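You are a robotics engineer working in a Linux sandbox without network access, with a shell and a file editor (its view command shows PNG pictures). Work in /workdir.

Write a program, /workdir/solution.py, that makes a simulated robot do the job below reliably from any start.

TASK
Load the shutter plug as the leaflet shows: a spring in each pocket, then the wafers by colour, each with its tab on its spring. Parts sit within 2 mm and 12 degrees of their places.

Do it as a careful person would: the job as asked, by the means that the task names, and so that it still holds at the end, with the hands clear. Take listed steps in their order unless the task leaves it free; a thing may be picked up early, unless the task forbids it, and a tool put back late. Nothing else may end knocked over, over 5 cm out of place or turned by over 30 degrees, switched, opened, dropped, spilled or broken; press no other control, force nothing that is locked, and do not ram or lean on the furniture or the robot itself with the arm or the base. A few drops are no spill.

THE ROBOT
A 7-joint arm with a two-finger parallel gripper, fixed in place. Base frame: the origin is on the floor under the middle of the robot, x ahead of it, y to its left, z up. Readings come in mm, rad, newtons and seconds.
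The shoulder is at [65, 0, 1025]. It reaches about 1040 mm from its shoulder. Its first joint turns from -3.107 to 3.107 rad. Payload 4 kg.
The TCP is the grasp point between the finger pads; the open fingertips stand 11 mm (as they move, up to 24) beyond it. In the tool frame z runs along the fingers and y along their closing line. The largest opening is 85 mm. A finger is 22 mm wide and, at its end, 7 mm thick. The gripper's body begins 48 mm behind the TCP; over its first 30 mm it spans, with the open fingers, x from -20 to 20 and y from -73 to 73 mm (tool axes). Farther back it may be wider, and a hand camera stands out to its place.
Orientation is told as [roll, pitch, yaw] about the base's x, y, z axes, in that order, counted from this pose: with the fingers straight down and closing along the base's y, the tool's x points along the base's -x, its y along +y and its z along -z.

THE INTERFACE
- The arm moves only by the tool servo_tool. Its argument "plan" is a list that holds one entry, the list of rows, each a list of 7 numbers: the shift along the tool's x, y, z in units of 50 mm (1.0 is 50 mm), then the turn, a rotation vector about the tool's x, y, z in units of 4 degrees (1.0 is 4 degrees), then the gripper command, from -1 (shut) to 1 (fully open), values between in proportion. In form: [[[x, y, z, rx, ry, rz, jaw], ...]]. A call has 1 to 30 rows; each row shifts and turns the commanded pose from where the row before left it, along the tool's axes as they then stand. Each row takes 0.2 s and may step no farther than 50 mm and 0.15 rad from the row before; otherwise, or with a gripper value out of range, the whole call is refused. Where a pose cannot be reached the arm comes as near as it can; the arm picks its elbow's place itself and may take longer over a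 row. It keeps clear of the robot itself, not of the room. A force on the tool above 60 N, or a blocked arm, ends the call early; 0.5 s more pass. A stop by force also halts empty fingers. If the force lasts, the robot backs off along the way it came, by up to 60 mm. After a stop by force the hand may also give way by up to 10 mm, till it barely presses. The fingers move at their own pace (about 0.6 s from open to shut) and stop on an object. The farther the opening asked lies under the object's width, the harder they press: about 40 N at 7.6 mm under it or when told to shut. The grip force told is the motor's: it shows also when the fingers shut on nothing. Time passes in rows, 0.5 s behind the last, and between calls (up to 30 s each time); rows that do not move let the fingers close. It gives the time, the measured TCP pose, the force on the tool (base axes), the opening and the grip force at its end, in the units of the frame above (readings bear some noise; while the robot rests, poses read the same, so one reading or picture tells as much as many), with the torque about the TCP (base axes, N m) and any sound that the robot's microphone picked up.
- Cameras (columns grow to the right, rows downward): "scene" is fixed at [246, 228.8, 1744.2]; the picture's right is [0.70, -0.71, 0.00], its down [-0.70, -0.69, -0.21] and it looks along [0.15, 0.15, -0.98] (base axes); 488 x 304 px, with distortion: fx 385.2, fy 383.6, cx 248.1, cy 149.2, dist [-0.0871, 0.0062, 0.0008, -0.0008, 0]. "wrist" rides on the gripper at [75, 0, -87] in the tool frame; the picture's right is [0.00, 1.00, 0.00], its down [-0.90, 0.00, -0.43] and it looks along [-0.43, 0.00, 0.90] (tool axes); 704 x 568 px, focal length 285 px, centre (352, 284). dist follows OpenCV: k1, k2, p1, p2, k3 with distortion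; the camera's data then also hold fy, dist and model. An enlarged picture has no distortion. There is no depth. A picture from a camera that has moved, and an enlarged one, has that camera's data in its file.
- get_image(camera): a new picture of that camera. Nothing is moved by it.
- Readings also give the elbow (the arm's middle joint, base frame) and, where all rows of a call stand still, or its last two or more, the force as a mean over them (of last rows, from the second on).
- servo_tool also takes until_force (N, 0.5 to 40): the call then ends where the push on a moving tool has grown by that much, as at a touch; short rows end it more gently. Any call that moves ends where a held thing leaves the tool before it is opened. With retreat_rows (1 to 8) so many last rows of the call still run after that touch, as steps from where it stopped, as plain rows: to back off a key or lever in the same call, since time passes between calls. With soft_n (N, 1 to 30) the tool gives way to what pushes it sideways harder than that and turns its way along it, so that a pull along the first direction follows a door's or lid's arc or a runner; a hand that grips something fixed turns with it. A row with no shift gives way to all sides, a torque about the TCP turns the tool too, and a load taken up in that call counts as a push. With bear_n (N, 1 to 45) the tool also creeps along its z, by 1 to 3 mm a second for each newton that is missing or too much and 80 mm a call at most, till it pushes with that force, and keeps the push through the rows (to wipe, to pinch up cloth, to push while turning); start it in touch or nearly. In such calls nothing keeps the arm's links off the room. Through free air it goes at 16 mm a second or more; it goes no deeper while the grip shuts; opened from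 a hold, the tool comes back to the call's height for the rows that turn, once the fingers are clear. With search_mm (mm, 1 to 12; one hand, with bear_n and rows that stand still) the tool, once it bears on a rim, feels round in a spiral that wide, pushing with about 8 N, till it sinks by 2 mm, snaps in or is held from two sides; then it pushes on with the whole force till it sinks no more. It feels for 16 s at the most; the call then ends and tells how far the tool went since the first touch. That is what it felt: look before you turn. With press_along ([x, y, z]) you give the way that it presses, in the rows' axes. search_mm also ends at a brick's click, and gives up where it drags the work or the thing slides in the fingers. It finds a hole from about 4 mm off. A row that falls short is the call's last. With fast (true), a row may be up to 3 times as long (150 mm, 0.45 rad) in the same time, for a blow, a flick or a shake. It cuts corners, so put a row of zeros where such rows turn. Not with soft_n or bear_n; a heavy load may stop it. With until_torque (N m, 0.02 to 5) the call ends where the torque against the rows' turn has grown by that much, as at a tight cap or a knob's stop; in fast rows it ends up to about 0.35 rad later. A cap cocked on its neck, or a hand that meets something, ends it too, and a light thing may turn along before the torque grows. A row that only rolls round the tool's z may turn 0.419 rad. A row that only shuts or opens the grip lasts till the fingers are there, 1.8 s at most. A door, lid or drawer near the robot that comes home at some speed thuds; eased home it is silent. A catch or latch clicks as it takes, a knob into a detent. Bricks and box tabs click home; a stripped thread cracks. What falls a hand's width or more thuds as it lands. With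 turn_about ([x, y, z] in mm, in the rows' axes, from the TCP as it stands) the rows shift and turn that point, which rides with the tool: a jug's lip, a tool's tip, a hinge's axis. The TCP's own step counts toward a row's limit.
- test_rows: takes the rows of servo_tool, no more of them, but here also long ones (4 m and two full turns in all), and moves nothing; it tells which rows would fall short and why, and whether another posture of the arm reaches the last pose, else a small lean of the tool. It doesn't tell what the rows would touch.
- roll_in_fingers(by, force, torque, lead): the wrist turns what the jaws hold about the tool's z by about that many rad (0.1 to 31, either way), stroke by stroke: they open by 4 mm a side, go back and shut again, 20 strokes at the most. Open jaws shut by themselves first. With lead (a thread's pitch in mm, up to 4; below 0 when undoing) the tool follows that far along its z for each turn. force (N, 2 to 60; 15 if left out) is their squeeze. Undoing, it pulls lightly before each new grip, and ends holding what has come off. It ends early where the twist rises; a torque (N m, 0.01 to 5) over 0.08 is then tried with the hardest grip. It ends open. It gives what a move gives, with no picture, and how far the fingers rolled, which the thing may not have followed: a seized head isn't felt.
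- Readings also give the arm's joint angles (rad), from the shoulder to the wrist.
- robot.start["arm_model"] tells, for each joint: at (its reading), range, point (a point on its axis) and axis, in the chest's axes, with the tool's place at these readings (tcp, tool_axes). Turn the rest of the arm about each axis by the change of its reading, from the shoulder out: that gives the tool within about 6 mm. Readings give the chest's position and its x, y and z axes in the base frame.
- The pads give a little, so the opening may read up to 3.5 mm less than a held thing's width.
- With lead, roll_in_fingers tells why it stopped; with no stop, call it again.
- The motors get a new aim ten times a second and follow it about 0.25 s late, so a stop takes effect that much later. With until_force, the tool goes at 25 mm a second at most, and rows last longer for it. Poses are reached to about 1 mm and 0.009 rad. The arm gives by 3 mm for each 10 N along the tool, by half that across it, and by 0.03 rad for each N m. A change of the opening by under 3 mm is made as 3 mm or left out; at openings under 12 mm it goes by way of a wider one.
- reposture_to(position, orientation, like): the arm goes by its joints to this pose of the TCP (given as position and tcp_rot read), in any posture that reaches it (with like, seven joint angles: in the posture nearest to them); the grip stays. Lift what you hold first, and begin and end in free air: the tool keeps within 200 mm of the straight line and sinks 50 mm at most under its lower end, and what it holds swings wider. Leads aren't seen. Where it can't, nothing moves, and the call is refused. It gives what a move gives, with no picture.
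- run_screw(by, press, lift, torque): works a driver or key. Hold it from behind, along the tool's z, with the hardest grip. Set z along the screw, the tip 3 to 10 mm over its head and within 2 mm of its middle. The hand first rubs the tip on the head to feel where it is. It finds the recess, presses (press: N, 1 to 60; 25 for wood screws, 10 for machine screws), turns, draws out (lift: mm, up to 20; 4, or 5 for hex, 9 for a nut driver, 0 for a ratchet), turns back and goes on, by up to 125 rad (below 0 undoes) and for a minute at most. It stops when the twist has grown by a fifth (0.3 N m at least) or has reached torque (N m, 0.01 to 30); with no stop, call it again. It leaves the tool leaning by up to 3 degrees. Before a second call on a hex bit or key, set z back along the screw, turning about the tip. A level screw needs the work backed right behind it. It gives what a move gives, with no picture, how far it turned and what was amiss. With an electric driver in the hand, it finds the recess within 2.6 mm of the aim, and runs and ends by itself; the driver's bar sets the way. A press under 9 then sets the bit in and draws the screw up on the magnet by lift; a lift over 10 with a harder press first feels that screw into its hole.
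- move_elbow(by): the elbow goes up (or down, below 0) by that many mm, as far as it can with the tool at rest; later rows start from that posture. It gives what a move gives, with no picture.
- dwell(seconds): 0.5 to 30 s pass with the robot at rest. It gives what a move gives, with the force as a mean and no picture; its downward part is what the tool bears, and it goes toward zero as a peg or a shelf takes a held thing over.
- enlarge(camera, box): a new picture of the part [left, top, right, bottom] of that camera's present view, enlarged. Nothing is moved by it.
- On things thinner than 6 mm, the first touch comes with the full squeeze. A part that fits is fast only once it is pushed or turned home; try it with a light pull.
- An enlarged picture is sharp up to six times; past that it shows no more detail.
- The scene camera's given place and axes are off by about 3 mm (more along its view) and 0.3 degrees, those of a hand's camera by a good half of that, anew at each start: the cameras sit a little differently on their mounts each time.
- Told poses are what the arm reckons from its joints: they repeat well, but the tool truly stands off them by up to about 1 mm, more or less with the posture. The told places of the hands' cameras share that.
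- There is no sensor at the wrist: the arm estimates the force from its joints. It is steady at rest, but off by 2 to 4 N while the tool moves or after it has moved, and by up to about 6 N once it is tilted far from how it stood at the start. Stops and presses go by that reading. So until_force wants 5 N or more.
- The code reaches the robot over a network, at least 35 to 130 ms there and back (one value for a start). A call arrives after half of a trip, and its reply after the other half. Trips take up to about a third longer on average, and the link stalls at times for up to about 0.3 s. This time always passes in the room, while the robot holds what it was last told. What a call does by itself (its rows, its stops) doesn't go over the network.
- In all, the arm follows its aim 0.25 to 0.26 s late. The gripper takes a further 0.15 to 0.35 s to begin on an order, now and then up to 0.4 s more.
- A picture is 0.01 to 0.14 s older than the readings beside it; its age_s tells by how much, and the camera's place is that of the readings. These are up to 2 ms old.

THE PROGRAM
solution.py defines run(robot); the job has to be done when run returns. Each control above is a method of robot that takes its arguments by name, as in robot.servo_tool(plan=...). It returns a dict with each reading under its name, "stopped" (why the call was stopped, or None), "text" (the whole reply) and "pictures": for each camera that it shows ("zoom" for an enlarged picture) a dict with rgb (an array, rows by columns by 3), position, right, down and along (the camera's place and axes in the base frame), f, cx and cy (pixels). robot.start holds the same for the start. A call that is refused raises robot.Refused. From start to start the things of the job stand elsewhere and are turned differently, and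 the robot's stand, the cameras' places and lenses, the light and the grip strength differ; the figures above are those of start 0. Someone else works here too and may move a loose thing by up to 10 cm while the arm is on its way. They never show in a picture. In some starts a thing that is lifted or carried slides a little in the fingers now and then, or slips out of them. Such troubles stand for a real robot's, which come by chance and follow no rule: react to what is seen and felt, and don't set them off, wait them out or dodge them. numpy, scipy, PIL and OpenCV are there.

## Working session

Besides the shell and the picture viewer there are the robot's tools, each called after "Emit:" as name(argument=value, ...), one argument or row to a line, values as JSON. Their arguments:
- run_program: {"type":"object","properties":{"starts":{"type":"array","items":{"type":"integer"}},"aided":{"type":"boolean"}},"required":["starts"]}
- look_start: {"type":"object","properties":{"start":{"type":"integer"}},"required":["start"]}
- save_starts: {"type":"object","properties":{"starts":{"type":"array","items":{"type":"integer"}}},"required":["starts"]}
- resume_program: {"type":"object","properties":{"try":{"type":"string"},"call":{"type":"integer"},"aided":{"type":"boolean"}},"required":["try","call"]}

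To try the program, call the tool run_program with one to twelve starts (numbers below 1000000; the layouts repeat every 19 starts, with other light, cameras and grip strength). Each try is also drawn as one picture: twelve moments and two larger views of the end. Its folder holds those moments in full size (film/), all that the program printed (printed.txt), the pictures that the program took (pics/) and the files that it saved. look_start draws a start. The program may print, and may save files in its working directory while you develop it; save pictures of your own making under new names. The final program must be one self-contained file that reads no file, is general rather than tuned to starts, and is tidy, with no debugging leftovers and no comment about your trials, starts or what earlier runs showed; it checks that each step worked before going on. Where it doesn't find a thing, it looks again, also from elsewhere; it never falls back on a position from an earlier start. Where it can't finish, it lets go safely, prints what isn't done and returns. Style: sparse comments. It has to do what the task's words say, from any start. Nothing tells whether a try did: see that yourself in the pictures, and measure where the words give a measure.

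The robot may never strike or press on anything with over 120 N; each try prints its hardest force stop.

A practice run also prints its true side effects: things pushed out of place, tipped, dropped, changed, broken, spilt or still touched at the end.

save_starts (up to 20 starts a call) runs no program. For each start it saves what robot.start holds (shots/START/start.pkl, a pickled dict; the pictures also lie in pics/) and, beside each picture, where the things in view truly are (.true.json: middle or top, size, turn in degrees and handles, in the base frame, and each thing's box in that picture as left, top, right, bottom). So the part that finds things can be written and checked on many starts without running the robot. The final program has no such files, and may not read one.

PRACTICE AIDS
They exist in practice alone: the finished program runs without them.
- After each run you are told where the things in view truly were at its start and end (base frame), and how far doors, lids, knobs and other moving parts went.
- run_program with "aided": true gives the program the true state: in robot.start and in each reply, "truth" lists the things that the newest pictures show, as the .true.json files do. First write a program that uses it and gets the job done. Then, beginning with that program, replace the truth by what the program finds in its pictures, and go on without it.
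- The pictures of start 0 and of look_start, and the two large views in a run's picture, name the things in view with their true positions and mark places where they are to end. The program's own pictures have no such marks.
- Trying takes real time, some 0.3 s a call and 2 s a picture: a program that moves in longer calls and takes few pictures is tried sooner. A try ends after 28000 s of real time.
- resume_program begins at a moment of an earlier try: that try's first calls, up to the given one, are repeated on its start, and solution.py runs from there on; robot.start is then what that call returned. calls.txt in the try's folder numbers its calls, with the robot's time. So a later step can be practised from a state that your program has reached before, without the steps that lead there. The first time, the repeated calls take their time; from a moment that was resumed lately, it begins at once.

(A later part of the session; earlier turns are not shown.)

View /tmp/a.png

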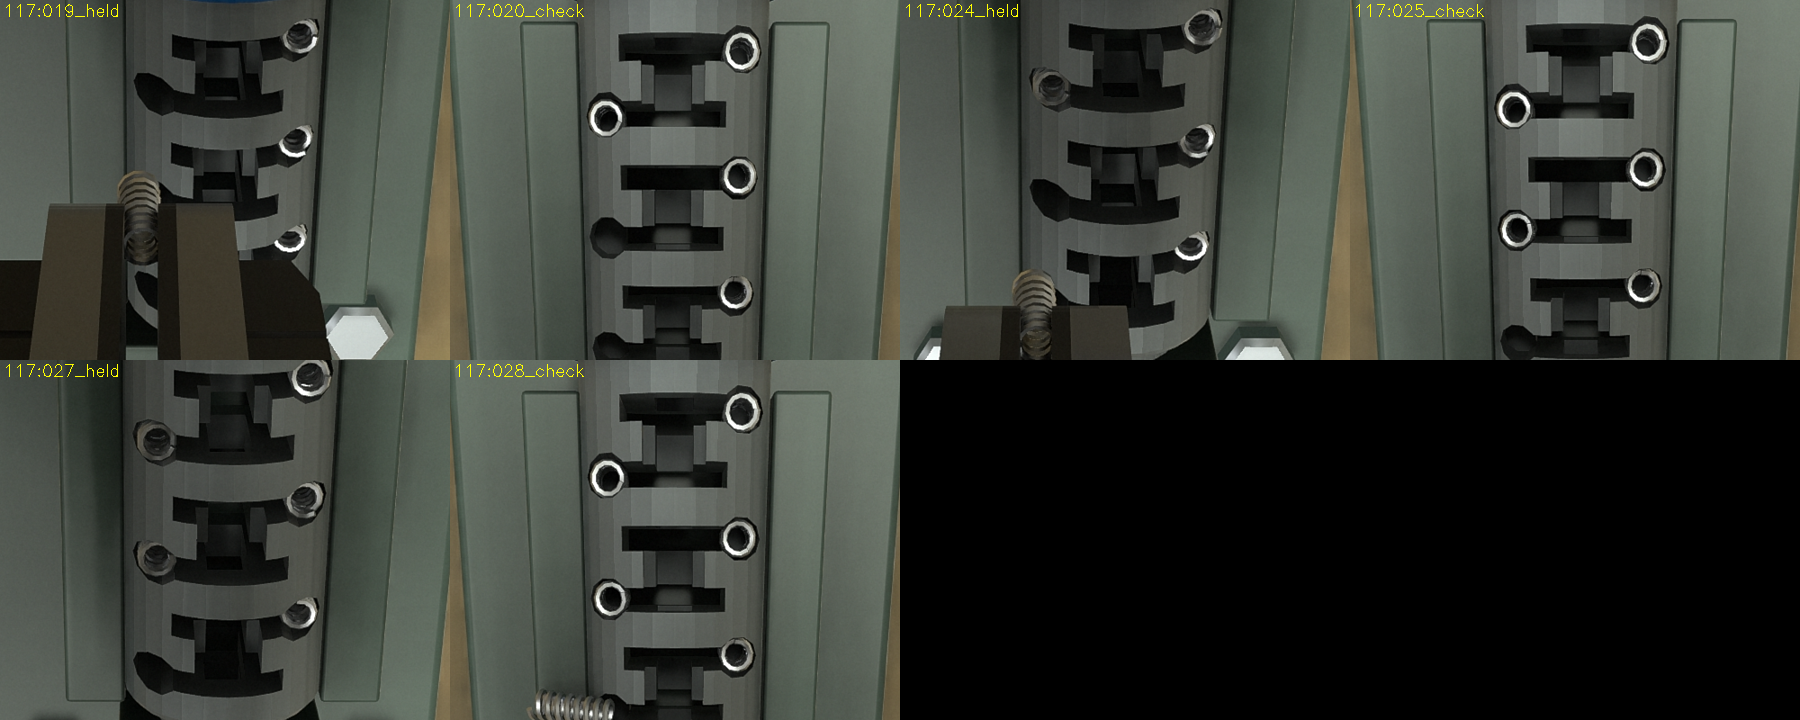

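```bash
cd /workdir && cat /tmp/bash_jobs.1000/d36279b9b17a/stdout | tail -40; wc -l src/*.py; cat src/d_job.py
```

```text
runs/040_start116/v087_slots.png [11.48  6.37  4.  ] 81 0.068
runs/040_start116/v095_slots.png [11.69  6.37  4.  ] 81 0.074
runs/040_start116/v120_slots.png [14.68 -6.35  4.  ] 81 0.06
runs/040_start116/v130_slots.png [15.63 -5.61  4.  ] 45 0.052
runs/040_start116 [0.03 0.05 0.06 0.05 0.05 0.05 0.05 0.07 0.07 0.07 0.07 0.07 0.07 0.07 0.07 0.07 0.06 0.05]
runs/040_start117/v010_check.png [-16.83   7.53   4.  ] 78 0.055
runs/040_start117/v013_check.png [-17.05   6.89   4.  ] 78 0.056
runs/040_start117/v016_check.png [-16.41   6.05   4.  ] 78 0.059
runs/040_start117/v020_check.png [-17.15   7.     4.  ] 78 0.058
runs/040_start117/v025_check.png [-18.11   7.32   4.  ] 78 0.06
runs/040_start117/v028_check.png [ 14.35 -13.26   4.  ] 39 0.099
runs/040_start117 [0.03 0.06 0.06 0.06 0.06 0.06 0.1 ]
runs/040_start118/v010_check.png [-15.55   5.44   4.  ] 81 0.052
runs/040_start118/v014_check.png [-3.88  6.27  4.  ] 45 0.055
runs/040_start118/v017_check.png [-3.99  5.74  4.  ] 45 0.056
runs/040_start118/v021_check.png [-3.99  5.95  4.  ] 45 0.058
runs/040_start118/v025_check.png [ 1.93 -5.3   4.  ] 54 0.059
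runs/040_start118/v028_check.png [-3.88  7.54  4.  ] 45 0.059
runs/040_start118/v031_slots.png [11.18  6.45  4.  ] 81 0.073
runs/040_start118/v042_slots.png [10.97  6.46  4.  ] 81 0.075
runs/040_start118/v048_slots.png [11.07  6.35  4.  ] 84 0.07
runs/040_start118/v054_slots.png [11.18  6.88  4.  ] 84 0.072
runs/040_start118/v060_slots.png [11.6   6.67  4.  ] 81 0.074
runs/040_start118/v067_slots.png [15.08 -5.96  4.  ] 81 0.06
runs/040_start118/v073_slots.png [16.46 -4.8   4.  ] 45 0.051
runs/040_start118 [0.03 0.05 0.06 0.06 0.06 0.06 0.06 0.07 0.07 0.07 0.07 0.07 0.06 0.05]
runs/040_start119/v010_check.png [-15.36   5.39   4.  ] 78 0.054
runs/040_start119/v018_check.png [-1.78  6.68  4.  ] 78 0.055
runs/040_start119/v024_check.png [-2.21  6.46  4.  ] 78 0.055
runs/040_start119/v030_check.png [-11.42  -5.96   4.  ] 81 0.059
runs/040_start119/v036_check.png [-10.99  -6.38   4.  ] 81 0.058
runs/040_start119/v042_check.png [-12.16  -6.49   4.  ] 84 0.056
runs/040_start119/v045_slots.png [10.84  6.8   4.  ] 81 0.069
runs/040_start119/v056_slots.png [-2.84  6.67  4.  ] 78 0.074
runs/040_start119/v062_slots.png [10.73  6.9   4.  ] 81 0.073
runs/040_start119/v072_slots.png [11.26  6.8   4.  ] 81 0.073
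runs/040_start119/v079_slots.png [11.05  6.8   4.  ] 81 0.067
runs/040_start119/v086_slots.png [11.37  6.69  4.  ] 81 0.062
runs/040_start119/v092_slots.png [11.69  6.59  4.  ] 81 0.05
runs/040_start119 [0.03 0.05 0.06 0.06 0.06 0.06 0.06 0.07 0.07 0.07 0.07 0.07 0.06 0.05]
  164 src/a_head.py
  438 src/b_see.py
  213 src/c_arm.py
  846 src/d_job.py
   19 src/x_drop.py
   30 src/x_grip.py
   17 src/x_lie.py
   35 src/x_prop.py
   46 src/x_sq.py
   55 src/x_stand.py
   10 src/x_stick.py
   74 src/x_test.py
   27 src/z_dev.py
 1974 total


CODE = ('copper', 'brass', 'steel', 'steel', 'copper', 'brass')
SPRING_ORDER = (0, 2, 4, 1, 3, 5)
BENCH, HIGH_LOOK, TILE_LOOK, CLOSE_LOOK = 740.0, 390.0, 250.0, 190.0
WAFER_SEAT, WAFER_GRIP, OVERHANG, PLATE = 13.0, 9, 9.0, np.array([55, 31.5])
AJAR, LEAN, CORNER = 14.0, 68.2, np.array([-11.0, 0, TIP])
TILES = ((-100, 20), (-260, 20), (-260, -100), (-100, -100), (-100, -170), (60, -170), (60, -90), (-260, -170),
         (60, 20), (-400, 20), (-400, -100), (-260, 130), (220, -90), (220, 20), (220, -170), (-100, 130), (60, 130),
         (220, 130), (380, -130), (380, 0))


def tiles_round(x, y):
    return sorted(TILES, key=lambda tile: np.hypot(tile[0] - x, tile[1] - y))


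def lean_for(point):
    """How far the hand has to lean outward to reach a point on the bench."""
    for lean in (0, 10, 20):
        R = down(azimuth(point) + 180, lean)
        if stretch(point - R @ [-8, 0, TIP + 15], R) < REACH + 4:
            return lean
    return 30


class Unfinished(Exception):
    """The job cannot go on."""


class Job:
    def __init__(self, robot):
        self.robot, self.arm = robot, Arm(robot)
        self.bench, self.wood, self.rack, self.metals = BENCH, None, None, {}
        self.empty, self.felt, self.open, self.seated = list(range(6)), set(), list(range(6)), set()
        self.held, self.missed, self.misses = np.array([0, 0, TIP + 4]), None, 0
        self.chance = np.random.default_rng(0)
        self.search_for(glints, 10, TILES)

    def place(self, x, y, z):
        return self.plug + rz(self.yaw) @ [x, y, z]

    def move(self, point, offset, yaw, lean=0.0):
        """Takes a point of the tool over everything on the bench to the given place."""
        leaning = lean or self.arm.R[2, 2] > -0.99
        self.arm.go(point - down(yaw, lean) @ offset, yaw, lean, self.bench + (130 if leaning else 100))

    def look_down(self, point, height, yaw, width=118, aside=(0, 0)):
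        camera = np.append(point[:2], self.bench + height) + down(yaw)[:, :2] @ aside
        tool, out = camera - down(yaw) @ self.arm.mount, rz(self.yaw)[:, 1]
        tool += max(NEAREST - (tool - SHOULDER) @ out, 0) * out
        self.move(within_reach(tool, down(yaw)), np.zeros(3), yaw)
        return self.arm.look(point if width else None, width)

    def overview(self, x=0, y=70):
        tag('over')  #D
        view = self.look_down(self.place(x, y, 0), HIGH_LOOK, self.yaw - 90, None)
        return view, Map(view, self.place(0, 0, -AXIS_HEIGHT), self.yaw, (420, 260), 1.5)

    def find_plug(self):
        arm, scene = self.arm, self.robot.get_image(camera='scene')['pictures']['scene']
        middle = scene['position'] + scene['along'] * (BENCH - scene['position'][2]) / scene['along'][2]
        middle[2] = BENCH + 300
        heading = azimuth(middle)
        arm.unwind()
        arm.jaw = -1.0
        for x, y in ((70, 0), (120, 60), (120, -60), (-100, 0), (0, 200), (0, -200)):
            arm.go(within_reach(middle + rz(heading) @ [x, y, 0], FLIP), heading - 180)
            if arm.jaw < 0:
                mount, share = find_mount(arm.zoom([11, 0, 3], 118))
                log('mount', mount, share)  #D
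                if share < 0.9:
                    continue
                arm.mount = mount
                arm.grip(85)
            for ring in blue_spots(arm.look(), BENCH)[:4]:
                view = arm.look(ring)
                self.plug, self.yaw, share = fit_plug(view, *rough_plug(view, ring), 12)
                log('plug', self.plug, self.yaw, share)  #D
                if share > 0.6:
                    self.neutral = plug_grey(view, self.plug, self.yaw)
                    return
        raise Unfinished('the plug was not found')

    def measure_plug(self, yaw, reach=45):
        """Fits the plug from close by, with the hand turned as it will work there."""
        fits = []
        self.move(self.place(0, 0, 40), [10, 0, TIP], yaw)
        for height in (36, 24):
            self.arm.go(self.place(0, 0, height) - self.arm.R @ [10, 0, TIP])
            tag('plug')  #D
            view = self.arm.look(self.place(0, 0, 10))
            fits.append(fit_plug(view, self.plug, self.yaw, reach, self.open))
            log('fit', fits[-1])  #D
        fits = [fit for fit in fits if fit[2] > 0.55]
        if not fits:
            raise Missed('the plug is not where it was')
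        self.plug, self.yaw = np.mean([fit[0] for fit in fits], axis=0), np.mean([fit[1] for fit in fits])
        self.bench = self.plug[2] - AXIS_HEIGHT

    def follow_plug(self, view):
        plug, _, share = fit_plug(view, self.plug, self.yaw, 0, self.open, self.open, 20.0)
        log('follow', (plug - self.plug) @ rz(self.yaw), share)  #D
        if share > 0.55:
            self.plug[:2] = plug[:2]

    def get_bearings(self):
        self.find_plug()
        self.measure_plug(self.yaw)
        _, flat = self.overview()
        self.wood = Wood(flat.rgb[flat.away(self.place(0, -60, 0)) < 130], self.neutral)
        self.leaflet_room = room_map(flat, leaflet_area(flat, self.wood))
        self.front = front_edge(flat)
        self.cradle, self.ledge = self.plug.copy(), self.place(-PLATE[0], 0, 8 - AXIS_HEIGHT)
        log('front', self.front)  #D

    def on_bench(self, point):
        return (point - self.plug) @ rz(self.yaw)[:, 1] > self.front + 8 and self.leaflet_room(point)[0] > 0

    def can_work(self, point, yaw):
        """Whether the hand, turned so, keeps clear of the leaflet and of the end of its last joint's range."""
        return self.leaflet_room(point + 100 * down(yaw)[:, 0])[0] > -25 and abs(wrap(yaw - azimuth(point))) > 7

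    def search_for(self, sign, apart, tiles):
        """Begins the search for a new kind of part."""
        self.sign, self.apart, self.tiles, self.rounds = sign, apart, list(tiles), 0
        self.spots, self.awkward, self.dismissed = [], [], []

    def survey(self, point):
        """Notes the places round a point that may hold a part of the kind that is being loaded."""
        tag('tile')  #D
        view = self.look_down(point, TILE_LOOK, self.yaw - 90, 264)
        for spot in spots_in(view, self.bench, self.wood, self.sign, self.apart):
            log('spot', (spot - self.plug) @ rz(self.yaw))  #D
            known = any(np.linalg.norm((spot - other)[:2]) < 10 for other in self.spots + self.awkward + self.dismissed)
            if not known and self.on_bench(spot) and not self.on_cradle(view.lift(spot, self.plug[2] + 8)):
                self.spots.append(spot)

    def survey_on(self, what):
        """Surveys the next part of the bench; when all were seen it begins anew, from other places."""
        if self.tiles:
            point = self.place(*self.tiles.pop(0), -AXIS_HEIGHT)
            if self.leaflet_room(point)[0] > -60:
                self.survey(point)
            return
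        self.rounds += 1
        if self.rounds > 3:
            raise Unfinished(f'no {what} was found')
        self.tiles = [(x + 30 * self.rounds, y - 20 * self.rounds) for x, y in TILES]
        self.dismissed, self.rack = [], None

    def on_cradle(self, points):
        return (abs((points - self.place(6.5, 0, 0)) @ rz(self.yaw)[:, :2]) < [35.5, 18]).all(-1)

    def sight_spring(self, spot):
        """Finds a spring from above: (view, point, yaw, floor), or None."""
        self.arm.jaw = jaw_for(AJAR)
        floor = np.append(spot[:2], self.bench)
        tag('sight')  #D
        view = self.look_down(floor, CLOSE_LOOK, self.yaw - 90)
        found = spring_at(view, floor, 11, self.wood)
        if found is None:
            return None
        point, yaw = found
        if self.wood.other(Map(view, point, 0, 12, 0.4)).mean() > 0.45:
            tag('sight2')  #D
            aside = self.look_down(point, CLOSE_LOOK, self.yaw - 90, aside=(0, 35))
            again = spring_at(aside, np.append(point[:2], self.bench), 11, self.wood)
            if again:
                rise = height_of(view, point, aside, again[0]) - point[2]
                log('rise', rise)  #D
                if 4 < rise < 45:
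                    return view, view.lift(point, point[2] + rise), yaw, self.bench + rise
        return view, point, yaw, self.bench

    def best_grip(self, view, point, floor, grips):
        """Of the grips (yaw, the part's x in the tool, half the hand's width), the one with most room, and that room."""
        flat = Map(view, np.append(point[:2], floor), 0, 40, 0.25)
        things = self.on_cradle(flat.points)
        if floor == self.bench:
            things |= flat.wider_than(self.wood.other(flat), 6)
        for spot in self.spots + self.awkward:
            things |= (flat.away(spot) < 4) & (np.linalg.norm((spot - point)[:2]) > 7)
        room = room_map(flat, things & (flat.away(point) > 3))
        rated = []
        for yaw, x, half in grips:
            hand = np.array([(u - x, v, 0) for u in range(-11, 12, 2) for v in np.linspace(-half, half, 15)])
            if self.can_work(point - x * down(yaw)[:, 0], yaw):
                rated.append((min(room(point + hand @ down(yaw).T).min(), 4), (yaw, x, half)))
        if not rated:
            raise Missed('the leaflet is in the way')
        return max(rated, key=lambda r: r[0] - 0.004 * abs(wrap(r[1][0] - self.yaw)) - 0.02 * abs(r[1][1])
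                   + 0.4 * r[1][2])

    def free_place(self):
        """A clear place on the bench, and a yaw at which the hand can lean over there."""
        _, flat = self.overview(0, -20)
        things = flat.wider_than(self.wood.other(flat), 8) | (self.wood.metal(flat) > 0.8)
        for spot in self.spots + self.awkward:
            things |= flat.away(spot) < 4
        room = room_map(flat, things | ~flat.seen)
        hand = np.array([(u, v, 0) for u in range(-170, 21, 10) for v in (-20, 0, 20)])
        places = [(self.place(x, y, -AXIS_HEIGHT), self.yaw + turn) for x in range(-160, 161, 20)
                  for y in np.arange(min(self.front + 45, -70), -50, 10) for turn in (0, 180)]

        def merit(place):
            point, R = place[0], down(place[1], LEAN)
            x, y, _ = (point - self.plug) @ rz(self.yaw)
            return (min(room(point + hand @ down(place[1]).T).min(), 30) + 0.2 * min(y - self.front, 75)
                    - 0.03 * np.hypot(x, y + 90) - 10 * max(stretch(point - R @ CORNER, R) - REACH + 5, 0))

        return max(places, key=merit)

    def check_hold(self, width, slack=0.8):
        if abs(self.arm.gap - width) > slack:
            raise Missed('the fingers do not hold the part')

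    def take_standing(self, view, top, floor, lean=0.0):
        """Takes up a standing spring by its top; gives its foot's place in the tool."""
        arm, foot = self.arm, top - SPRING_TOP * UP
        yaws = azimuth(top) + np.arange(165, 196, 3) if lean else self.yaw + np.arange(0, 360, 3)
        room, (yaw, _, _) = self.best_grip(view, top, floor, [(yaw, 7.5, 15) for yaw in yaws])
        log('grip', room, yaw, lean)  #D
        back = 4 if room < 2.5 else 0
        offset = np.array([np.clip(8.5 - room, 7.5, 9.3) + back, 0, TIP + 6.5 - SPRING_TOP])
        up = -down(yaw, lean)[:, 2]
        self.move(top + 20 * up, offset, yaw, lean)
        arm.align(offset, top + 16 * up)
        if not arm.lower(6, 10):
            raise Missed('something is in the way of the fingers')
        if back:
            arm.shift(back, 0, 0)
        held = self.held = arm.R.T @ (foot - arm.p) * [1, 0, 1]
        arm.grip(0)
        log('held', held, arm.gap)  #D
        self.check_hold(4.0)
        arm.shift(0, 0, -15, 5, 0)
        return held

    def set_down(self, place, held, yaw, lean=0.0, over=True):
        """Sets what is held on the bench, with the tool's point held at that place, and lets go."""
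        arm, R = self.arm, down(yaw, lean)
        if over:
            self.move(place + 35 * UP, held, yaw, lean * (lean < 40))
        arm.go(place + 25 * UP - R @ held, yaw, lean)
        arm.go(place + 6 * UP - R @ held)
        tag('down'); arm.look(arm.at(held), 160)  #D
        arm.touch(np.round(-2.2 * R[2]), 30)
        log('set down', arm.at(held) - place)  #D
< truncated lines 304-603 >
... 0, 1.8 * out - 12)
        tips = max(clear[swept].max(initial=self.bench), body[:, 2].min(), body[:, 2].max() - 12)
        sides = [body] if faces else [body[across < across.min() + 1], body[across > across.max() - 1]]
        return min(side[:, 2].max() for side in sides) - tips, np.append(origin[:2], tips), width

    def best_wafer_grip(self, things, body, turn):
        """(depth, place of the tips, width, yaw, what is pinched: 0 its sides, 1 its ends, 2 its faces) of the best grip."""
        grips = []
        for axis, square, x in product(range(3), (-90, 90), range(-12, 13, 2)):
            if abs(turn[2, axis]) < 0.75:
                yaw = bearing(turn[:, axis]) + square
                depth, tips, width = self.wafer_grip(things, body, yaw, x, axis == 2)
                merit = (3 * np.clip(depth - 1.2, -9, 0) + min(depth, 8) / 4 + (0, -2, 1)[axis]
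                         + turn[:, 1] @ down(yaw)[:, 0] / 2 - abs(x + 2) / 8 + self.chance.uniform(0, 0.1 * self.misses))
                grips.append((merit, depth, tips, width, yaw, axis))
        return max(grips, key=lambda grip: grip[0])[1:]

    def drag_wafer(self, things, body):
        """Draws a wafer away from what keeps the fingers from it, with the shut fingertips pressed on it."""
        arm, top = self.arm, body[body[:, 2] > body[:, 2].max() - 3].mean(0)
        walls = cKDTree(things[things[:, 2] > top[2], :2])
        room = lambda points, most: min(walls.query(points[:, :2])[0].min(), most)
        pad = np.array([(u, v, 0) for u in range(-11, 12, 2) for v in range(-7, 8, 2)])
        plans = []
        for yaw, x, (u, v) in product(range(0, 360, 15), (0, 8, -8), ((1, 0), (-1, 0), (0, 1), (0, -1))):
            R = down(yaw)
            if self.can_work(top, yaw):
                clear = min(room(top + (pad + [s * u - x, s * v, 0]) @ R.T, 2.5) for s in (0, 10, 20))
                gain = sum(room(body + R @ [s * u, s * v, 0], 10) for s in (4, 10, 20))
                plans.append((20 * clear + gain - abs(x) / 4 + self.chance.uniform(0, self.misses), clear, yaw, x, u, v))
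        _, clear, yaw, x, u, v = max(plans)
        log('drag', clear, yaw, x, down(yaw) @ [u, v, 0] @ rz(self.yaw))  #D
        if clear < 1.5:
            raise Missed('the fingers have no room at the wafer')
        arm.jaw = -1.0
        self.move(top + 30 * UP, [x, 0, TIP], yaw)
        arm.align([x, 0, TIP], top + 12 * UP)
        arm.touch((0, 0, 2), 20)
        tag('drag'); arm.look(top, 160)  #D
        if arm.at([0, 0, TIP])[2] > body[:, 2].max() + 2.5:
            raise Missed('something is in the way of the fingers')
        arm.shift(0, 0, 1)
        for _ in range(4):
            if arm.shift(5 * u, 5 * v, 0, 2) @ [u, v, 0] > 2.5:
                break
        tag('drag'); arm.look(top, 160)  #D
        arm.shift(0, 0, -15, 5)
        return top + down(yaw) @ [12 * u, 12 * v, 0]

    def regrip_flat(self, middle, side):
        """Lays a wafer that is held flat on the cradle's plate, its top overhanging, and takes it anew aslant.

        Its top lies toward that side of the tool's x. Gives its lower end's place in the tool.
        """
        arm, along = self.arm, rz(self.yaw)[:, 0]
        on_edge = [middle + side * (11 - OVERHANG), 0, TIP]
        self.move(self.ledge + 14 * UP, on_edge, self.yaw + 90 - 90 * side)
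        arm.align(on_edge, self.ledge + 6 * UP)
        arm.touch((0, 0, 2), 12)
        log('laid', (arm.at(on_edge) - self.ledge) @ rz(self.yaw), arm.gap)  #D
        foot = arm.at(on_edge) + (22 - OVERHANG) * along + UP
        arm.grip(22)
        tag('prop'); arm.look(self.ledge, 160)  #D
        on_edge = [9.5 - OVERHANG, 0, TIP]
        self.move(self.ledge + 14 * UP, on_edge, self.yaw, LEAN - 92)
        arm.align(on_edge, self.ledge + 6 * UP)
        arm.touch((1, 0, 2), 12)
        tag('prop'); arm.look(self.ledge, 160)  #D
        arm.grip(9)
        log('regrip', (arm.at(on_edge) - self.ledge) @ rz(self.yaw), arm.gap)  #D
        tag('prop'); arm.look(self.ledge, 160)  #D
        self.check_hold(14.0, 1.5)
        foot = arm.R.T @ (foot - arm.p) * [1, 0, 1]
        arm.shift(-4, 0, -10)
        return foot

    def shift_wafer(self, things, body, turn, place, heading):
        """Brings a loose wafer one step nearer to standing free; gives its new place."""
        arm = self.arm
        depth, tips, width, yaw, pinch = self.best_wafer_grip(things, body, turn)
        log('shift', depth, tips - body.mean(0), width, yaw, pinch)  #D
        if depth < 0.8:
            return self.drag_wafer(things, body)
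        arm.jaw = jaw_for(max(width + 6, AJAR))
        over = np.append(tips[:2], body[:, 2].max() + 4)
        self.move(over + 6 * UP, [0, 0, TIP], yaw)
        arm.align([0, 0, TIP], over)
        arm.touch((0, 0, 2), over[2] - tips[2] + 4, False)
        tag('flat'); arm.look(body.mean(0), 160)  #D
        top, body = turn[:, 1] @ arm.R, (body - arm.p) @ arm.R
        middle = (body[:, 0].max() + body[:, 0].min()) / 2
        self.held = np.array([middle, 0, max(body[:, 2].max(), TIP)])
        if pinch == 2:
            arm.grip(0)
        holds = 1.2 < arm.gap < width + 2 if pinch == 2 else arm.pinch(width)
        tilt = np.degrees(np.arctan2(top[0], -top[2]))
        log('flat held', arm.gap, arm.at([0, 0, TIP]) - tips, 'tilt', tilt, middle)  #D
        if not holds or arm.shift(0, 0, -8)[2] < -5:
            arm.grip(arm.gap + 10)
            raise Missed('the fingers do not hold the wafer')
        if pinch == 0 and abs(arm.gap - 14) < 1 and abs(abs(tilt) - 90) < 10 and abs(middle) < 6:
            foot, lean = self.regrip_flat(middle, np.sign(tilt)), LEAN
        else:
            lean = min(tilt, LEAN) if -35 < tilt < (110 if pinch else 50) else LEAN if abs(tilt) > 135 else 0
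            lean *= pinch != 1
            up = down(heading, lean)[2]
            lowest = min((body @ up).min(), CORNER @ up, CORNER * [-1, 1, 1] @ up)
            foot = (body.mean(0) + up * (lowest - body.mean(0) @ up)) * [1, 0, 1]
        self.set_down(place, foot, heading, lean)
        return place

    def loose_wafer(self, spot, slot):
        """(top, direction of the tab) once the slot's wafer at this spot stands ready to be taken, or None."""
        free = None
        for _ in range(10):
            self.arm.unwind()
            found = self.sight_wafer(np.append(spot[:2], self.bench + 15), 12, [CODE[slot]])
            if found is None:
                if free:
                    self.survey(spot)
                return None
            things, body, turn = found
            self.spots = []
            if turn[2, 1] > 0.985:
                if self.wafer_grip(things, body, bearing(-side_of(slot) * turn[:, 0]), 4, True)[0] > WAFER_GRIP:
                    return (body - WAFER @ turn.T)[0] + 11 * turn[:, 1], turn[:, 0]
            free = free or self.free_place()
            spot = self.shift_wafer(things, body, turn, *free)
        raise Missed('the wafer does not stand up')

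    def clear_plug(self):
        """Takes away a wafer that lies on the plug or its cradle; False if there is none."""
        found = self.sight_wafer(self.place(3, 0, 0), 36, CODE, self.plug[2] - 3)
        if found:
            self.spots.insert(0, self.shift_wafer(*found, *self.free_place()))
        return bool(found)

    def fetch_wafer(self, slot):
        """Takes up the slot's wafer by its faces; gives the place of its lower end in the tool."""
        arm, offset = self.arm, np.array([4.0, 0, TIP - WAFER_GRIP])
        found, stale = None, self.rack is not None
        while found is None:
            loose = bool(self.spots)
            if loose:
                self.dismissed.append(self.spots.pop(0))
                found = self.loose_wafer(self.dismissed[-1], slot)
            else:
                found = self.racked_wafer(CODE[slot])
                if found is None and stale:
                    self.rack, stale = None, False
                elif found is None:
                    self.survey_on(f'{CODE[slot]} wafer')
        self.dismissed = []
        top, tab = found
        self.move(top + (WAFER_GRIP + 9) * UP, offset, bearing(-side_of(slot) * tab))
        if loose: tag('lpre'); arm.look(top); log('ltop', top)  #D
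        if not loose:
            tag('pre')  #D
            seen, share = wafer_from_side(arm.look(top), top, arm.R, 45)
            log('side', (seen - top) @ arm.R, share)  #D
            if share < 0.5 or np.linalg.norm(seen - top) > 3.5:
                raise Missed('the wafer is not where it was')
            top = seen
        arm.align(offset, top + (WAFER_GRIP + 4) * UP)
        if not arm.lower(7, WAFER_GRIP - 3):
            raise Missed('something is in the way of the fingers')
        held = self.held = arm.R.T @ (top - 22 * UP - arm.p) * [1, 0, 1]
        arm.grip(0)
        log('held', held, arm.gap)  #D
        self.check_hold(2.0)
        arm.shift(0, 0, -15, 3, 0)
        return held

    def seat_wafer(self, slot, held):
        """Sets the wafer's end into its slot, as far as the fingers clear the others, and lets it down."""
        arm = self.arm
        goal = lambda: self.place((slot - 2.5) * PITCH, -0.2 * side_of(slot), 17.5)
        self.move(goal() + 8 * UP, held, self.yaw - 90)
        self.check_hold(2.0)
        tag('wheld')  #D
        self.follow_plug(arm.look(self.place((slot - 2.5) * PITCH, 0, 10)))
        for across, along in ((0, 0), (0.6, 0), (-0.6, 0), (0, 0.5), (0, -0.5), (1.2, 0), (-1.2, 0)):
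            arm.align(held + [across, along, 0], goal())
            log('slot', slot, across, along, (arm.at(held) - self.plug) @ rz(self.yaw))  #D
            if arm.lower(*np.diff(np.round(np.linspace(0, self.tips_over_seat() - 2, 6)))):
                log('release', (arm.at(held) - self.plug) @ rz(self.yaw), self.tips_over_seat())  #D
                arm.shift(0, 0, -2)
                tag('wrel'); arm.look(self.place((slot - 2.5) * PITCH, 0, 10))  #D
                arm.grip(AJAR)
                arm.shift(0, 0, -14, 4)
                return self.press_down(slot)
            log('blocked at', (arm.at(held) - self.plug) @ rz(self.yaw))  #D
            arm.shift(0, 0, -round((goal()[2] - arm.at(held)[2]) + 2))
            tag('wblock'); arm.look(self.place((slot - 2.5) * PITCH, 0, 10))  #D
            self.check_hold(2.0)
        raise Missed('the wafer does not go into its slot')

    def tips_over_seat(self):
        return self.arm.at([0, 0, TIP])[2] - self.plug[2] - WAFER_SEAT

    def press_down(self, slot):
        """Brings the shut fingertips down to where a seated wafer's top is, in case it has stuck on its way."""
        arm = self.arm
        tag('wcheck'); arm.look(arm.at([4, 0, 40]))  #D
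        arm.grip(0)
        for _ in range(3):
            way = round(self.tips_over_seat() - 0.3)
            if way < 1 or arm.lower(*[3] * (way // 3), *[1] * (way % 3)):
                break
            log('stuck', self.tips_over_seat())  #D
            # Drawing its top toward the tab levers its foot off the pocket's floor.
            arm.shift(3 * side_of(slot), 0, 0, 1)
            log('levered', self.tips_over_seat(), arm.reply['contact_force'])  #D
            arm.shift(0, 0, -4)
            arm.shift(-3 * side_of(slot), 0, 0)
        log('pressed', self.tips_over_seat())  #D
        stuck = self.tips_over_seat() > 1.6
        arm.shift(0, 0, -20, 5, 0)
        if stuck:
            return self.pull_wafer(slot)
        self.seated.add(slot)
        self.open = [other for other in self.open if other != slot]

    def pull_wafer(self, slot):
        """Takes out a wafer that is not right in its slot and stands it on the bench."""
        arm, offset = self.arm, np.array([0, 0, TIP])
        top = self.place((slot - 2.5) * PITCH, 0, WAFER_SEAT)
        place, heading = self.free_place()
        arm.grip(9)
        self.move(top + 26 * UP, offset, self.yaw - 90)
        arm.align(offset, top + 20 * UP)
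        arm.touch((0, 0, 2), 24)
        self.held = offset + [0, 0, 20]
        arm.grip(0)
        log('pulled', arm.gap, self.tips_over_seat())  #D
        self.check_hold(2.0)
        arm.shift(0, 0, -30, 3, 0)
        self.set_down(place, self.held, heading)
        self.survey(place)

    def next_wafer(self):
        """Loads one more wafer, or takes out one that is wrong; False when all are in or a spring is missing."""
        tag('slots')  #D
        view, plug, yaw = self.inspect(self.yaw - 90)
        states = slot_states(view, plug, yaw, plug_grey(view, plug, yaw))
        log('tabs', states)  #D
        self.open = [slot for slot in range(6) if states[slot] is None]
        self.seated -= set(self.open)
        odd = any(states[slot] != ((CODE[slot], True) if slot in self.seated else None) for slot in range(6))
        if odd and self.clear_plug():
            return True
        for slot in range(6):
            if states[slot] not in (None, (CODE[slot], True)):
                self.pull_wafer(slot)
                return True
            if states[slot] and slot not in self.seated:
                self.move(self.place((slot - 2.5) * PITCH, 0, 32), [4, 0, TIP], self.yaw - 90)
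                self.press_down(slot)
                return True
        self.empty = [slot for slot, state in pocket_states(view, plug, yaw, self.open).items() if state == 'empty']
        if self.empty or not self.open:
            return False
        self.seat_wafer(self.open[0], self.fetch_wafer(self.open[0]))
        return True

    def work(self):
        self.repeat(self.get_bearings)
        self.repeat(self.next_spring)
        self.repeat(lambda: self.measure_plug(self.yaw - 90, 20))
        for _ in range(3):
            self.search_for(patches, 16, tiles_round(100, -60))
            self.repeat(self.next_wafer)
            if not self.empty:
                self.move(self.place(0, 0, 40), [10, 0, TIP], self.yaw); tag('end'); self.arm.look(self.place(0, 0, 10))  #D
                return
            self.search_for(glints, 10, tiles_round(0, -60))
            self.repeat(self.next_spring)
        raise Unfinished('the springs do not stay in')

    def withdraw(self):
        """Leaves the hand empty and well above the bench."""
        for step in (self.let_go, lambda: self.arm.rise(READY[2])):
            try:
                step()
            except (Missed, ValueError, self.robot.Refused) as problem:
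                print('While withdrawing:', problem)


def run(robot):
    job = Job(robot)
    try:
        job.work()
        print('Done: six springs and six wafers are in.')
    except Exception as problem:
        if not isinstance(problem, Unfinished): traceback.print_exc(file=sys.stdout)  #D
        springs = [slot + 1 for slot in sorted(job.empty)]
        wafers = [slot + 1 for slot in range(6) if slot not in job.seated]
        print(f'Not done ({problem}). Counted from the blue end, springs {springs} and wafers {wafers} are not in.')
    job.withdraw()
```

```bash
cd /workdir && sed -n 258,570p src/d_job.py
```

```text
        arm = self.arm
        grips = [(yaw + 90 * k, x * (size[k % 2] / 2 + 9), size[1 - k % 2] / 2 + 17)
                 for k in range(4) for x in (0, 0.4, -0.4, 0.75, -0.75)]
        room, (turn, x, half) = self.best_grip(view, middle, floor, grips)
        log('flat grip', room, turn - yaw, x, half)  #D
        width = 2 * half - 34
        held = self.held = np.array([x, 0, TIP])
        arm.jaw = jaw_for(max(width + 8, AJAR))
        under = np.append(middle[:2], floor)
        self.move(under + 18 * UP, held, turn)
        arm.align(held, under + 12 * UP)
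        if not arm.lower(7):
            raise Missed('something is in the way of the fingers')
        arm.touch((0, 0, 2), 12)
        tag('flat'); arm.look(arm.at(held), 160)  #D
        arm.grip(max(width - 5, 0))
        log('flat held', arm.gap, arm.at(held) - under)  #D
        self.check_hold(width, 1.8)
        arm.shift(0, 0, -10, 3, 0)
        self.set_down(place, held, heading + turn - yaw)

    def take_by_corner(self, point, heading, width):
        """Grips a lying part with the hand leaning far over, the fingers' lower corners at a point of the bench."""
        arm = self.arm
        arm.jaw = jaw_for(max(width + 8, AJAR))
        self.move(point + 25 * UP, CORNER, heading, LEAN)
        arm.align(CORNER, point + 12 * UP)
        arm.shift(-8, 0, 3)
        tag('corner'); arm.look(point, 118)  #D
        arm.touch((-2, 0, 1), 12)
        log('corner', (arm.at(CORNER) - point) @ down(heading))  #D
        tag('corner'); arm.look(point, 118)  #D
        arm.grip(max(width - 5, 0))
        tag('corner'); arm.look(point, 118)  #D
        log('corner held', arm.gap)  #D
        self.check_hold(width, 1.8)
        arm.shift(25, 0, -10, 4)

    def set_right(self, spot):
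        """Stands a lying, raised or far spring on a clear part of the bench."""
        self.arm.unwind()
        place, heading = self.free_place()
        log('free', (place - self.plug) @ rz(self.yaw), heading)  #D
        found = self.sight_spring(spot)
        if found is None:
            return
        view, point, yaw, floor = found
        if yaw is None:
            lean = lean_for(point)
            self.set_down(place, self.take_standing(view, point, floor, lean), self.arm.yaw(), lean)
        else:
            self.lay_out(view, point, yaw, floor, (11, 4), place, heading)
        self.spots.insert(0, place)
        found = yaw is not None and self.sight_spring(place)
        if not found or found[2] is None:
            return
        heading += (found[2] - heading + 90) % 180 - 90
        middle, R = np.append(found[1][:2], self.bench), down(heading, LEAN)
        self.take_by_corner(middle - 0.8 * down(heading)[:, 0], heading, 4)
        foot = CORNER + R.T @ (6.3 * down(heading)[:, 0] + 2 * UP)
        self.set_down(place, foot, heading, -13, False)

    def fetch_spring(self, wanted):
        """Takes up a spring; those that stand on the bench within easy reach come first."""
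        while True:
            if self.spots:
                spot = self.spots.pop(0)
                found = self.sight_spring(spot)
                if found:
                    view, point, yaw, floor = found
                    if yaw is None and floor == self.bench and not lean_for(point):
                        return self.take_standing(view, point, floor)
                    if all(np.linalg.norm(point - other) > 4 for other in self.awkward):
                        self.awkward.append(point)
            elif self.awkward and (len(self.awkward) >= wanted or not self.tiles):
                self.set_right(self.awkward.pop(0))
            else:
                self.survey_on('further spring')

    def seat_spring(self, slot, held):
        """Lowers the spring just outside its pocket, draws it in against the pocket's wall and lets it down."""
        arm, side = self.arm, side_of(slot)
        goal = lambda: self.place((slot - 2.5) * PITCH, side * (POCKET_Y + 1.4), 13.9)
        self.move(goal() + 14 * UP, held, self.yaw)
        self.check_hold(4.0)
        tag('held')  #D
        self.follow_plug(arm.look(self.place(0, 0, 10), 130))
        for along in (0, 0.6, -0.6, 1.2, -1.2):
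            arm.align(held + [along, 0, 0], goal())
            log('slot', slot, along, (arm.at(held) - self.plug) @ rz(self.yaw))  #D
            if arm.lower(6):
                arm.shift(0, -2 * side, 0)
                log('drawn', (arm.at(held) - self.plug) @ rz(self.yaw))  #D
                if side * (arm.at(held) - self.plug) @ rz(self.yaw)[:, 1] > POCKET_Y - 0.1:
                    arm.shift(0, -side, 0)
                if arm.lower(3) or arm.at(held)[2] < self.plug[2] + 5.8:
                    log('release', (arm.at(held) - self.plug) @ rz(self.yaw), arm.reply['contact_force'])  #D
                    arm.grip(AJAR)
                    arm.shift(0, 0, -20, 5, 0)
                    return
            log('blocked at', (arm.at(held) - self.plug) @ rz(self.yaw))  #D
            tag('sblock'); arm.look(self.place(0, 0, 10), 130)  #D
            arm.shift(0, 0, -round(goal()[2] - arm.at(held)[2] + 2))
            self.check_hold(4.0)
        raise Missed('the spring does not go into its pocket')

    def inspect(self, yaw):
        """Looks straight down on the plug, which may have slid in its cradle; gives the picture, its place and yaw."""
        self.arm.jaw = jaw_for(AJAR)
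        for width in (160, 264, 160):
            view = self.look_down(self.place(-3, 0, 9), CLOSE_LOOK, yaw, width)
            slid = slid_by(view, self.plug, self.yaw)
            if slid is None:
                continue
            plug, turn, share = max((fit_plug(view, self.place(slid, y, 0), self.yaw, 0, self.open, stiff=20.0)
                                     for y in np.arange(-1.8, 1.9, 0.6)), key=lambda fit: fit[2])
            log('slid', slid, (plug - self.plug) @ rz(self.yaw), share)  #D
            self.plug = self.place(slid * (abs(slid) > 0.7), 0, 0)
            if width == 160:
                return (view, plug, turn) if share > 0.4 else (view, self.plug, self.yaw)
        raise Missed('the plug is not seen clearly')

    def reseat_spring(self, slot):
        """Feels for a spring that stands out of its pocket and, if there is one, puts it in anew."""
        arm, offset = self.arm, np.array([7.5, 0, TIP])
        mouth = self.place((slot - 2.5) * PITCH, side_of(slot) * POCKET_Y, PLUG_R + 0.7)
        arm.jaw = jaw_for(AJAR)
        self.move(mouth + 16 * UP, offset, self.yaw)
        arm.align(offset, mouth + 12 * UP)
        arm.lower(6, 3, 3)
        self.held = offset + [0, 0, 7]
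        arm.grip(0)
        arm.shift(0, 0, -15, 5, 0)
        log('perched', slot, arm.gap)  #D
        if arm.gap > 2:
            self.seat_spring(slot, self.held)
        else:
            self.felt.add(slot)

    def next_spring(self):
        """Loads one more spring; False when all are in."""
        tag('check')  #D
        view, plug, yaw = self.inspect(self.yaw)
        states = pocket_states(view, plug, yaw, self.open)
        empty = self.empty = [slot for slot in SPRING_ORDER if states.get(slot) == 'empty']
        perched = [slot for slot in SPRING_ORDER if states.get(slot) == 'perched' and slot not in self.felt]
        if perched:
            self.reseat_spring(perched[0])
        elif empty:
            self.felt.discard(empty[0])
            self.seat_spring(empty[0], self.fetch_spring(len(empty)))
        return bool(perched or empty)

    def repeat(self, step):
        """Repeats a step till it finds nothing left to do."""
        self.misses = 0
        while self.misses < 14 and self.arm.reply['t'] < 3600:
            try:
                if self.missed is not None:
                    self.recover()
                if not step():
                    return
            except (Missed, ValueError, self.robot.Refused) as miss:
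                print('Trying again:', miss)
                if not isinstance(miss, Missed): traceback.print_exc(file=sys.stdout)  #D
                log('MISSED', miss, self.arm.p, self.arm.gap, self.arm.reply['joint angles'])  #D
                self.misses += 1
                if self.missed is None:
                    self.missed = self.arm.p
        raise Unfinished('too many attempts failed')

    def let_go(self):
        """Backs off and puts down what is still held."""
        arm = self.arm
        arm.read(arm.reply, sync=True)
        arm.rise(arm.p[2] + 25)
        tag('missed'); arm.look(arm.at([5, 0, 35]), 200)  #D
        if arm.gap > 1 and arm.reply['grasp_force'] > 5:
            self.missed, heading = self.free_place()
            self.set_down(self.missed, self.held, heading)

    def recover(self):
        """Frees the hand after a miss and looks for what may have fallen there."""
        self.let_go()
        self.arm.unwind()
        self.dismissed, self.rack = [], None
        if self.wood:
            self.survey(self.missed)
            self.spots.sort(key=lambda spot: np.linalg.norm((spot - self.missed)[:2]))
        self.missed = None

    def find_rack(self):
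        self.arm.jaw, self.metals = 1.0, {}
        for x, y in ((80, 40), (120, 130), (80, -60), (-120, 40)):
            view, _ = self.overview(x, y)
            self.rack = find_rack(view, self.place(80, -40, RACK_HEIGHT - AXIS_HEIGHT), self.wood)
            log('rack', self.rack)  #D
            if self.rack:
                centre, yaw = self.rack
                self.rack = centre, self.yaw + (yaw - self.yaw + 90) % 180 - 90
                return
        raise Unfinished('the wafer rack was not found')

    def racked_wafer(self, metal):
        """(top, direction of the tab) of a wafer of this metal in the rack, or None."""
        if self.rack is None:
            self.find_rack()
        self.arm.jaw = jaw_for(AJAR)
        for k in sorted(range(6), key=lambda k: self.metals.get(k) != metal):
            if self.metals.get(k, metal) != metal:
                continue
            centre, yaw = self.rack
            along = [(k - 2.5) * RACK_PITCH, 0, WAFER_TOP - RACK_HEIGHT]
            top = centre + rz(yaw) @ along
            tag('wafer')  #D
            found = wafer_from_above(self.look_down(top, CLOSE_LOOK, yaw - 90), top, yaw)
            log('wafer', k, found)  #D
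            self.metals[k] = found and found[3]
            if found:
                top, yaw, tab = found[:3]
                self.rack = top - rz(yaw) @ along, yaw
                if self.metals[k] == metal:
                    self.metals[k] = None
                    if tab:
                        return top, tab * rz(yaw)[:, 1]

    def cradle_height(self, points):
        """How high the cradle, the plug and its wafers stand over the bench at these places."""
        x, y, _ = np.moveaxis((points - self.cradle) @ rz(self.yaw), -1, 0)
        along, y = (points - self.plug) @ rz(self.yaw)[:, 0], abs(y)
        barrel = lambda radius: (y < radius) * (AXIS_HEIGHT + np.sqrt(np.maximum(radius ** 2 - y ** 2, 0)))
        plate = 8 * (abs(x) < PLATE[0]) * (y < PLATE[1])
        bolts = 12.5 * (np.hypot(abs(x) - 46, y - 22.5) < 5.3)
        walls = AXIS_HEIGHT * (abs(x - 2.2) < 20) * (y < 17.5)
        fork = 41 * (abs(x - 30) < 9) * (y < 11.5)
        wafers = (AXIS_HEIGHT + WAFER_SEAT) * np.isin(np.round(along / PITCH + 2.5), list(self.seated)) * (y < 6)
        return np.maximum.reduce([plate, bolts, walls, fork, wafers, barrel(PLUG_R) * (abs(along) < 23),
                                  barrel(13.3) * (abs(along + 26) < 3.5)])

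    def sight_wafer(self, near, reach, metals, over=0):
        """Finds a loose wafer of one of these metals from three sides: (things round it, body, axes), or None."""
        self.arm.jaw = jaw_for(AJAR)
        tag('three', 3)  #D
        views = [self.look_down(near, CLOSE_LOOK, self.yaw - 90, 190, aside) for aside in ((0, 0), (85, 85), (85, -85))]
        seen = Outlines(views, near, self.bench, self.wood)
        for _ in range(3):
            seeds = seen.seeds(reach)
            seeds = seeds[seeds[:, 2] > over]
            if len(seeds) < 20:
                break
            middle, turn, share = seen.fit(seeds)
            body = WAFER @ turn.T + middle
            log('pose', (middle - self.plug) @ rz(self.yaw) + [0, 0, 36], turn[2], share, len(seeds), metal_of(seen.colour(middle, turn), self.neutral))  #D
            if share < 0.72:
                break
            tops, others = self.things_round(seen, body)
            floors = tops[cKDTree(tops[:, :2]).query(body[:, :2], 21)[1], 2]
            under_ring = ((body - self.plug) @ rz(self.yaw)[:, 0] < -17) & (body[:, 2] < self.plug[2] - 13)
            sunk = ((floors.min(1) > body[:, 2] + 3) & ~(under_ring & self.on_cradle(body))).mean() > 0.12
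            sure = share > 0.9 or middle[2] < self.bench + 22
            log('sunk', sunk, sure)  #D
            if sure and not sunk and metal_of(seen.colour(middle, turn), self.neutral) in metals:
                # A wafer that seems to lie a little under its support lies on it.
                under = np.median(floors[:, 0]) + 1 - middle[2]
                return np.vstack([tops, others]), body + under * (0 < under < 4) * UP, turn
            seen.erase(body)

    def things_round(self, seen, body):
        """Points round a wafer: on the tops of bench, cradle and racks, and on other wafers."""
        flat = Map(seen.views[0], np.append(body.mean(0)[:2], self.bench + RACK_HEIGHT), 0, 45, 1.0)
        beside = lambda points: (abs((points - self.cradle) @ rz(self.yaw)[:, :2]) > PLATE + 4).any(-1)
        racks = flat.wider_than(flat.closed(flat.wider_than(self.wood.other(flat), 8), 16), 12) & beside(flat.points)
        tops, others = flat.points.copy(), seen.others(body)
        tops[..., 2] = self.bench + np.where(racks, RACK_HEIGHT, self.cradle_height(tops))
        return tops.reshape(-1, 3), others[beside(others)]

    def wafer_grip(self, things, body, yaw, x, faces):
        """Plans a grip from above with the wafer's middle at the tool's x: (depth, place of the tips, width)."""
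        R = down(yaw)
        origin = body.mean(0) - x * R[:, 0]
        between = abs((body - origin) @ R[:, 0]) < 11
        if between.mean() < 0.3 or not self.can_work(origin, yaw):
            return -99, origin, 0
        body = body[between]
        across = (body - origin) @ R[:, 1]
        origin, width = origin + (across.max() + across.min()) / 2 * R[:, 1], np.ptp(across)
        along, out = abs((things - origin) @ R[:, :2]).T
        swept = (along < 12.5) & (out > min(width, 14) / 2 - 1)
        # Above its tip a finger grows thicker.
        out = out - max(width + 6, AJAR) / 2
        clear = things[:, 2] - np.where(out < 8.5, 0, 1.8 * out - 12)
        tips = max(clear[swept].max(initial=self.bench), body[:, 2].min(), body[:, 2].max() - 12)
        sides = [body] if faces else [body[across < across.min() + 1], body[across > across.max() - 1]]
        return min(side[:, 2].max() for side in sides) - tips, np.append(origin[:2], tips), width

    def best_wafer_grip(self, things, body, turn):
        """(depth, place of the tips, width, yaw, what is pinched: 0 its sides, 1 its ends, 2 its faces) of the best grip."""
        grips = []
        for axis, square, x in product(range(3), (-90, 90), range(-12, 13, 2)):
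            if abs(turn[2, axis]) < 0.75:
                yaw = bearing(turn[:, axis]) + square
                depth, tips, width = self.wafer_grip(things, body, yaw, x, axis == 2)
                merit = (3 * np.clip(depth - 1.2, -9, 0) + min(depth, 8) / 4 + (0, -2, 1)[axis]
                         + turn[:, 1] @ down(yaw)[:, 0] / 2 - abs(x + 2) / 8 + self.chance.uniform(0, 0.1 * self.misses))
                grips.append((merit, depth, tips, width, yaw, axis))
        return max(grips, key=lambda grip: grip[0])[1:]

    def drag_wafer(self, things, body):
        """Draws a wafer away from what keeps the fingers from it, with the shut fingertips pressed on it."""
        arm, top = self.arm, body[body[:, 2] > body[:, 2].max() - 3].mean(0)
        walls = cKDTree(things[things[:, 2] > top[2], :2])
        room = lambda points, most: min(walls.query(points[:, :2])[0].min(), most)
        pad = np.array([(u, v, 0) for u in range(-11, 12, 2) for v in range(-7, 8, 2)])
```

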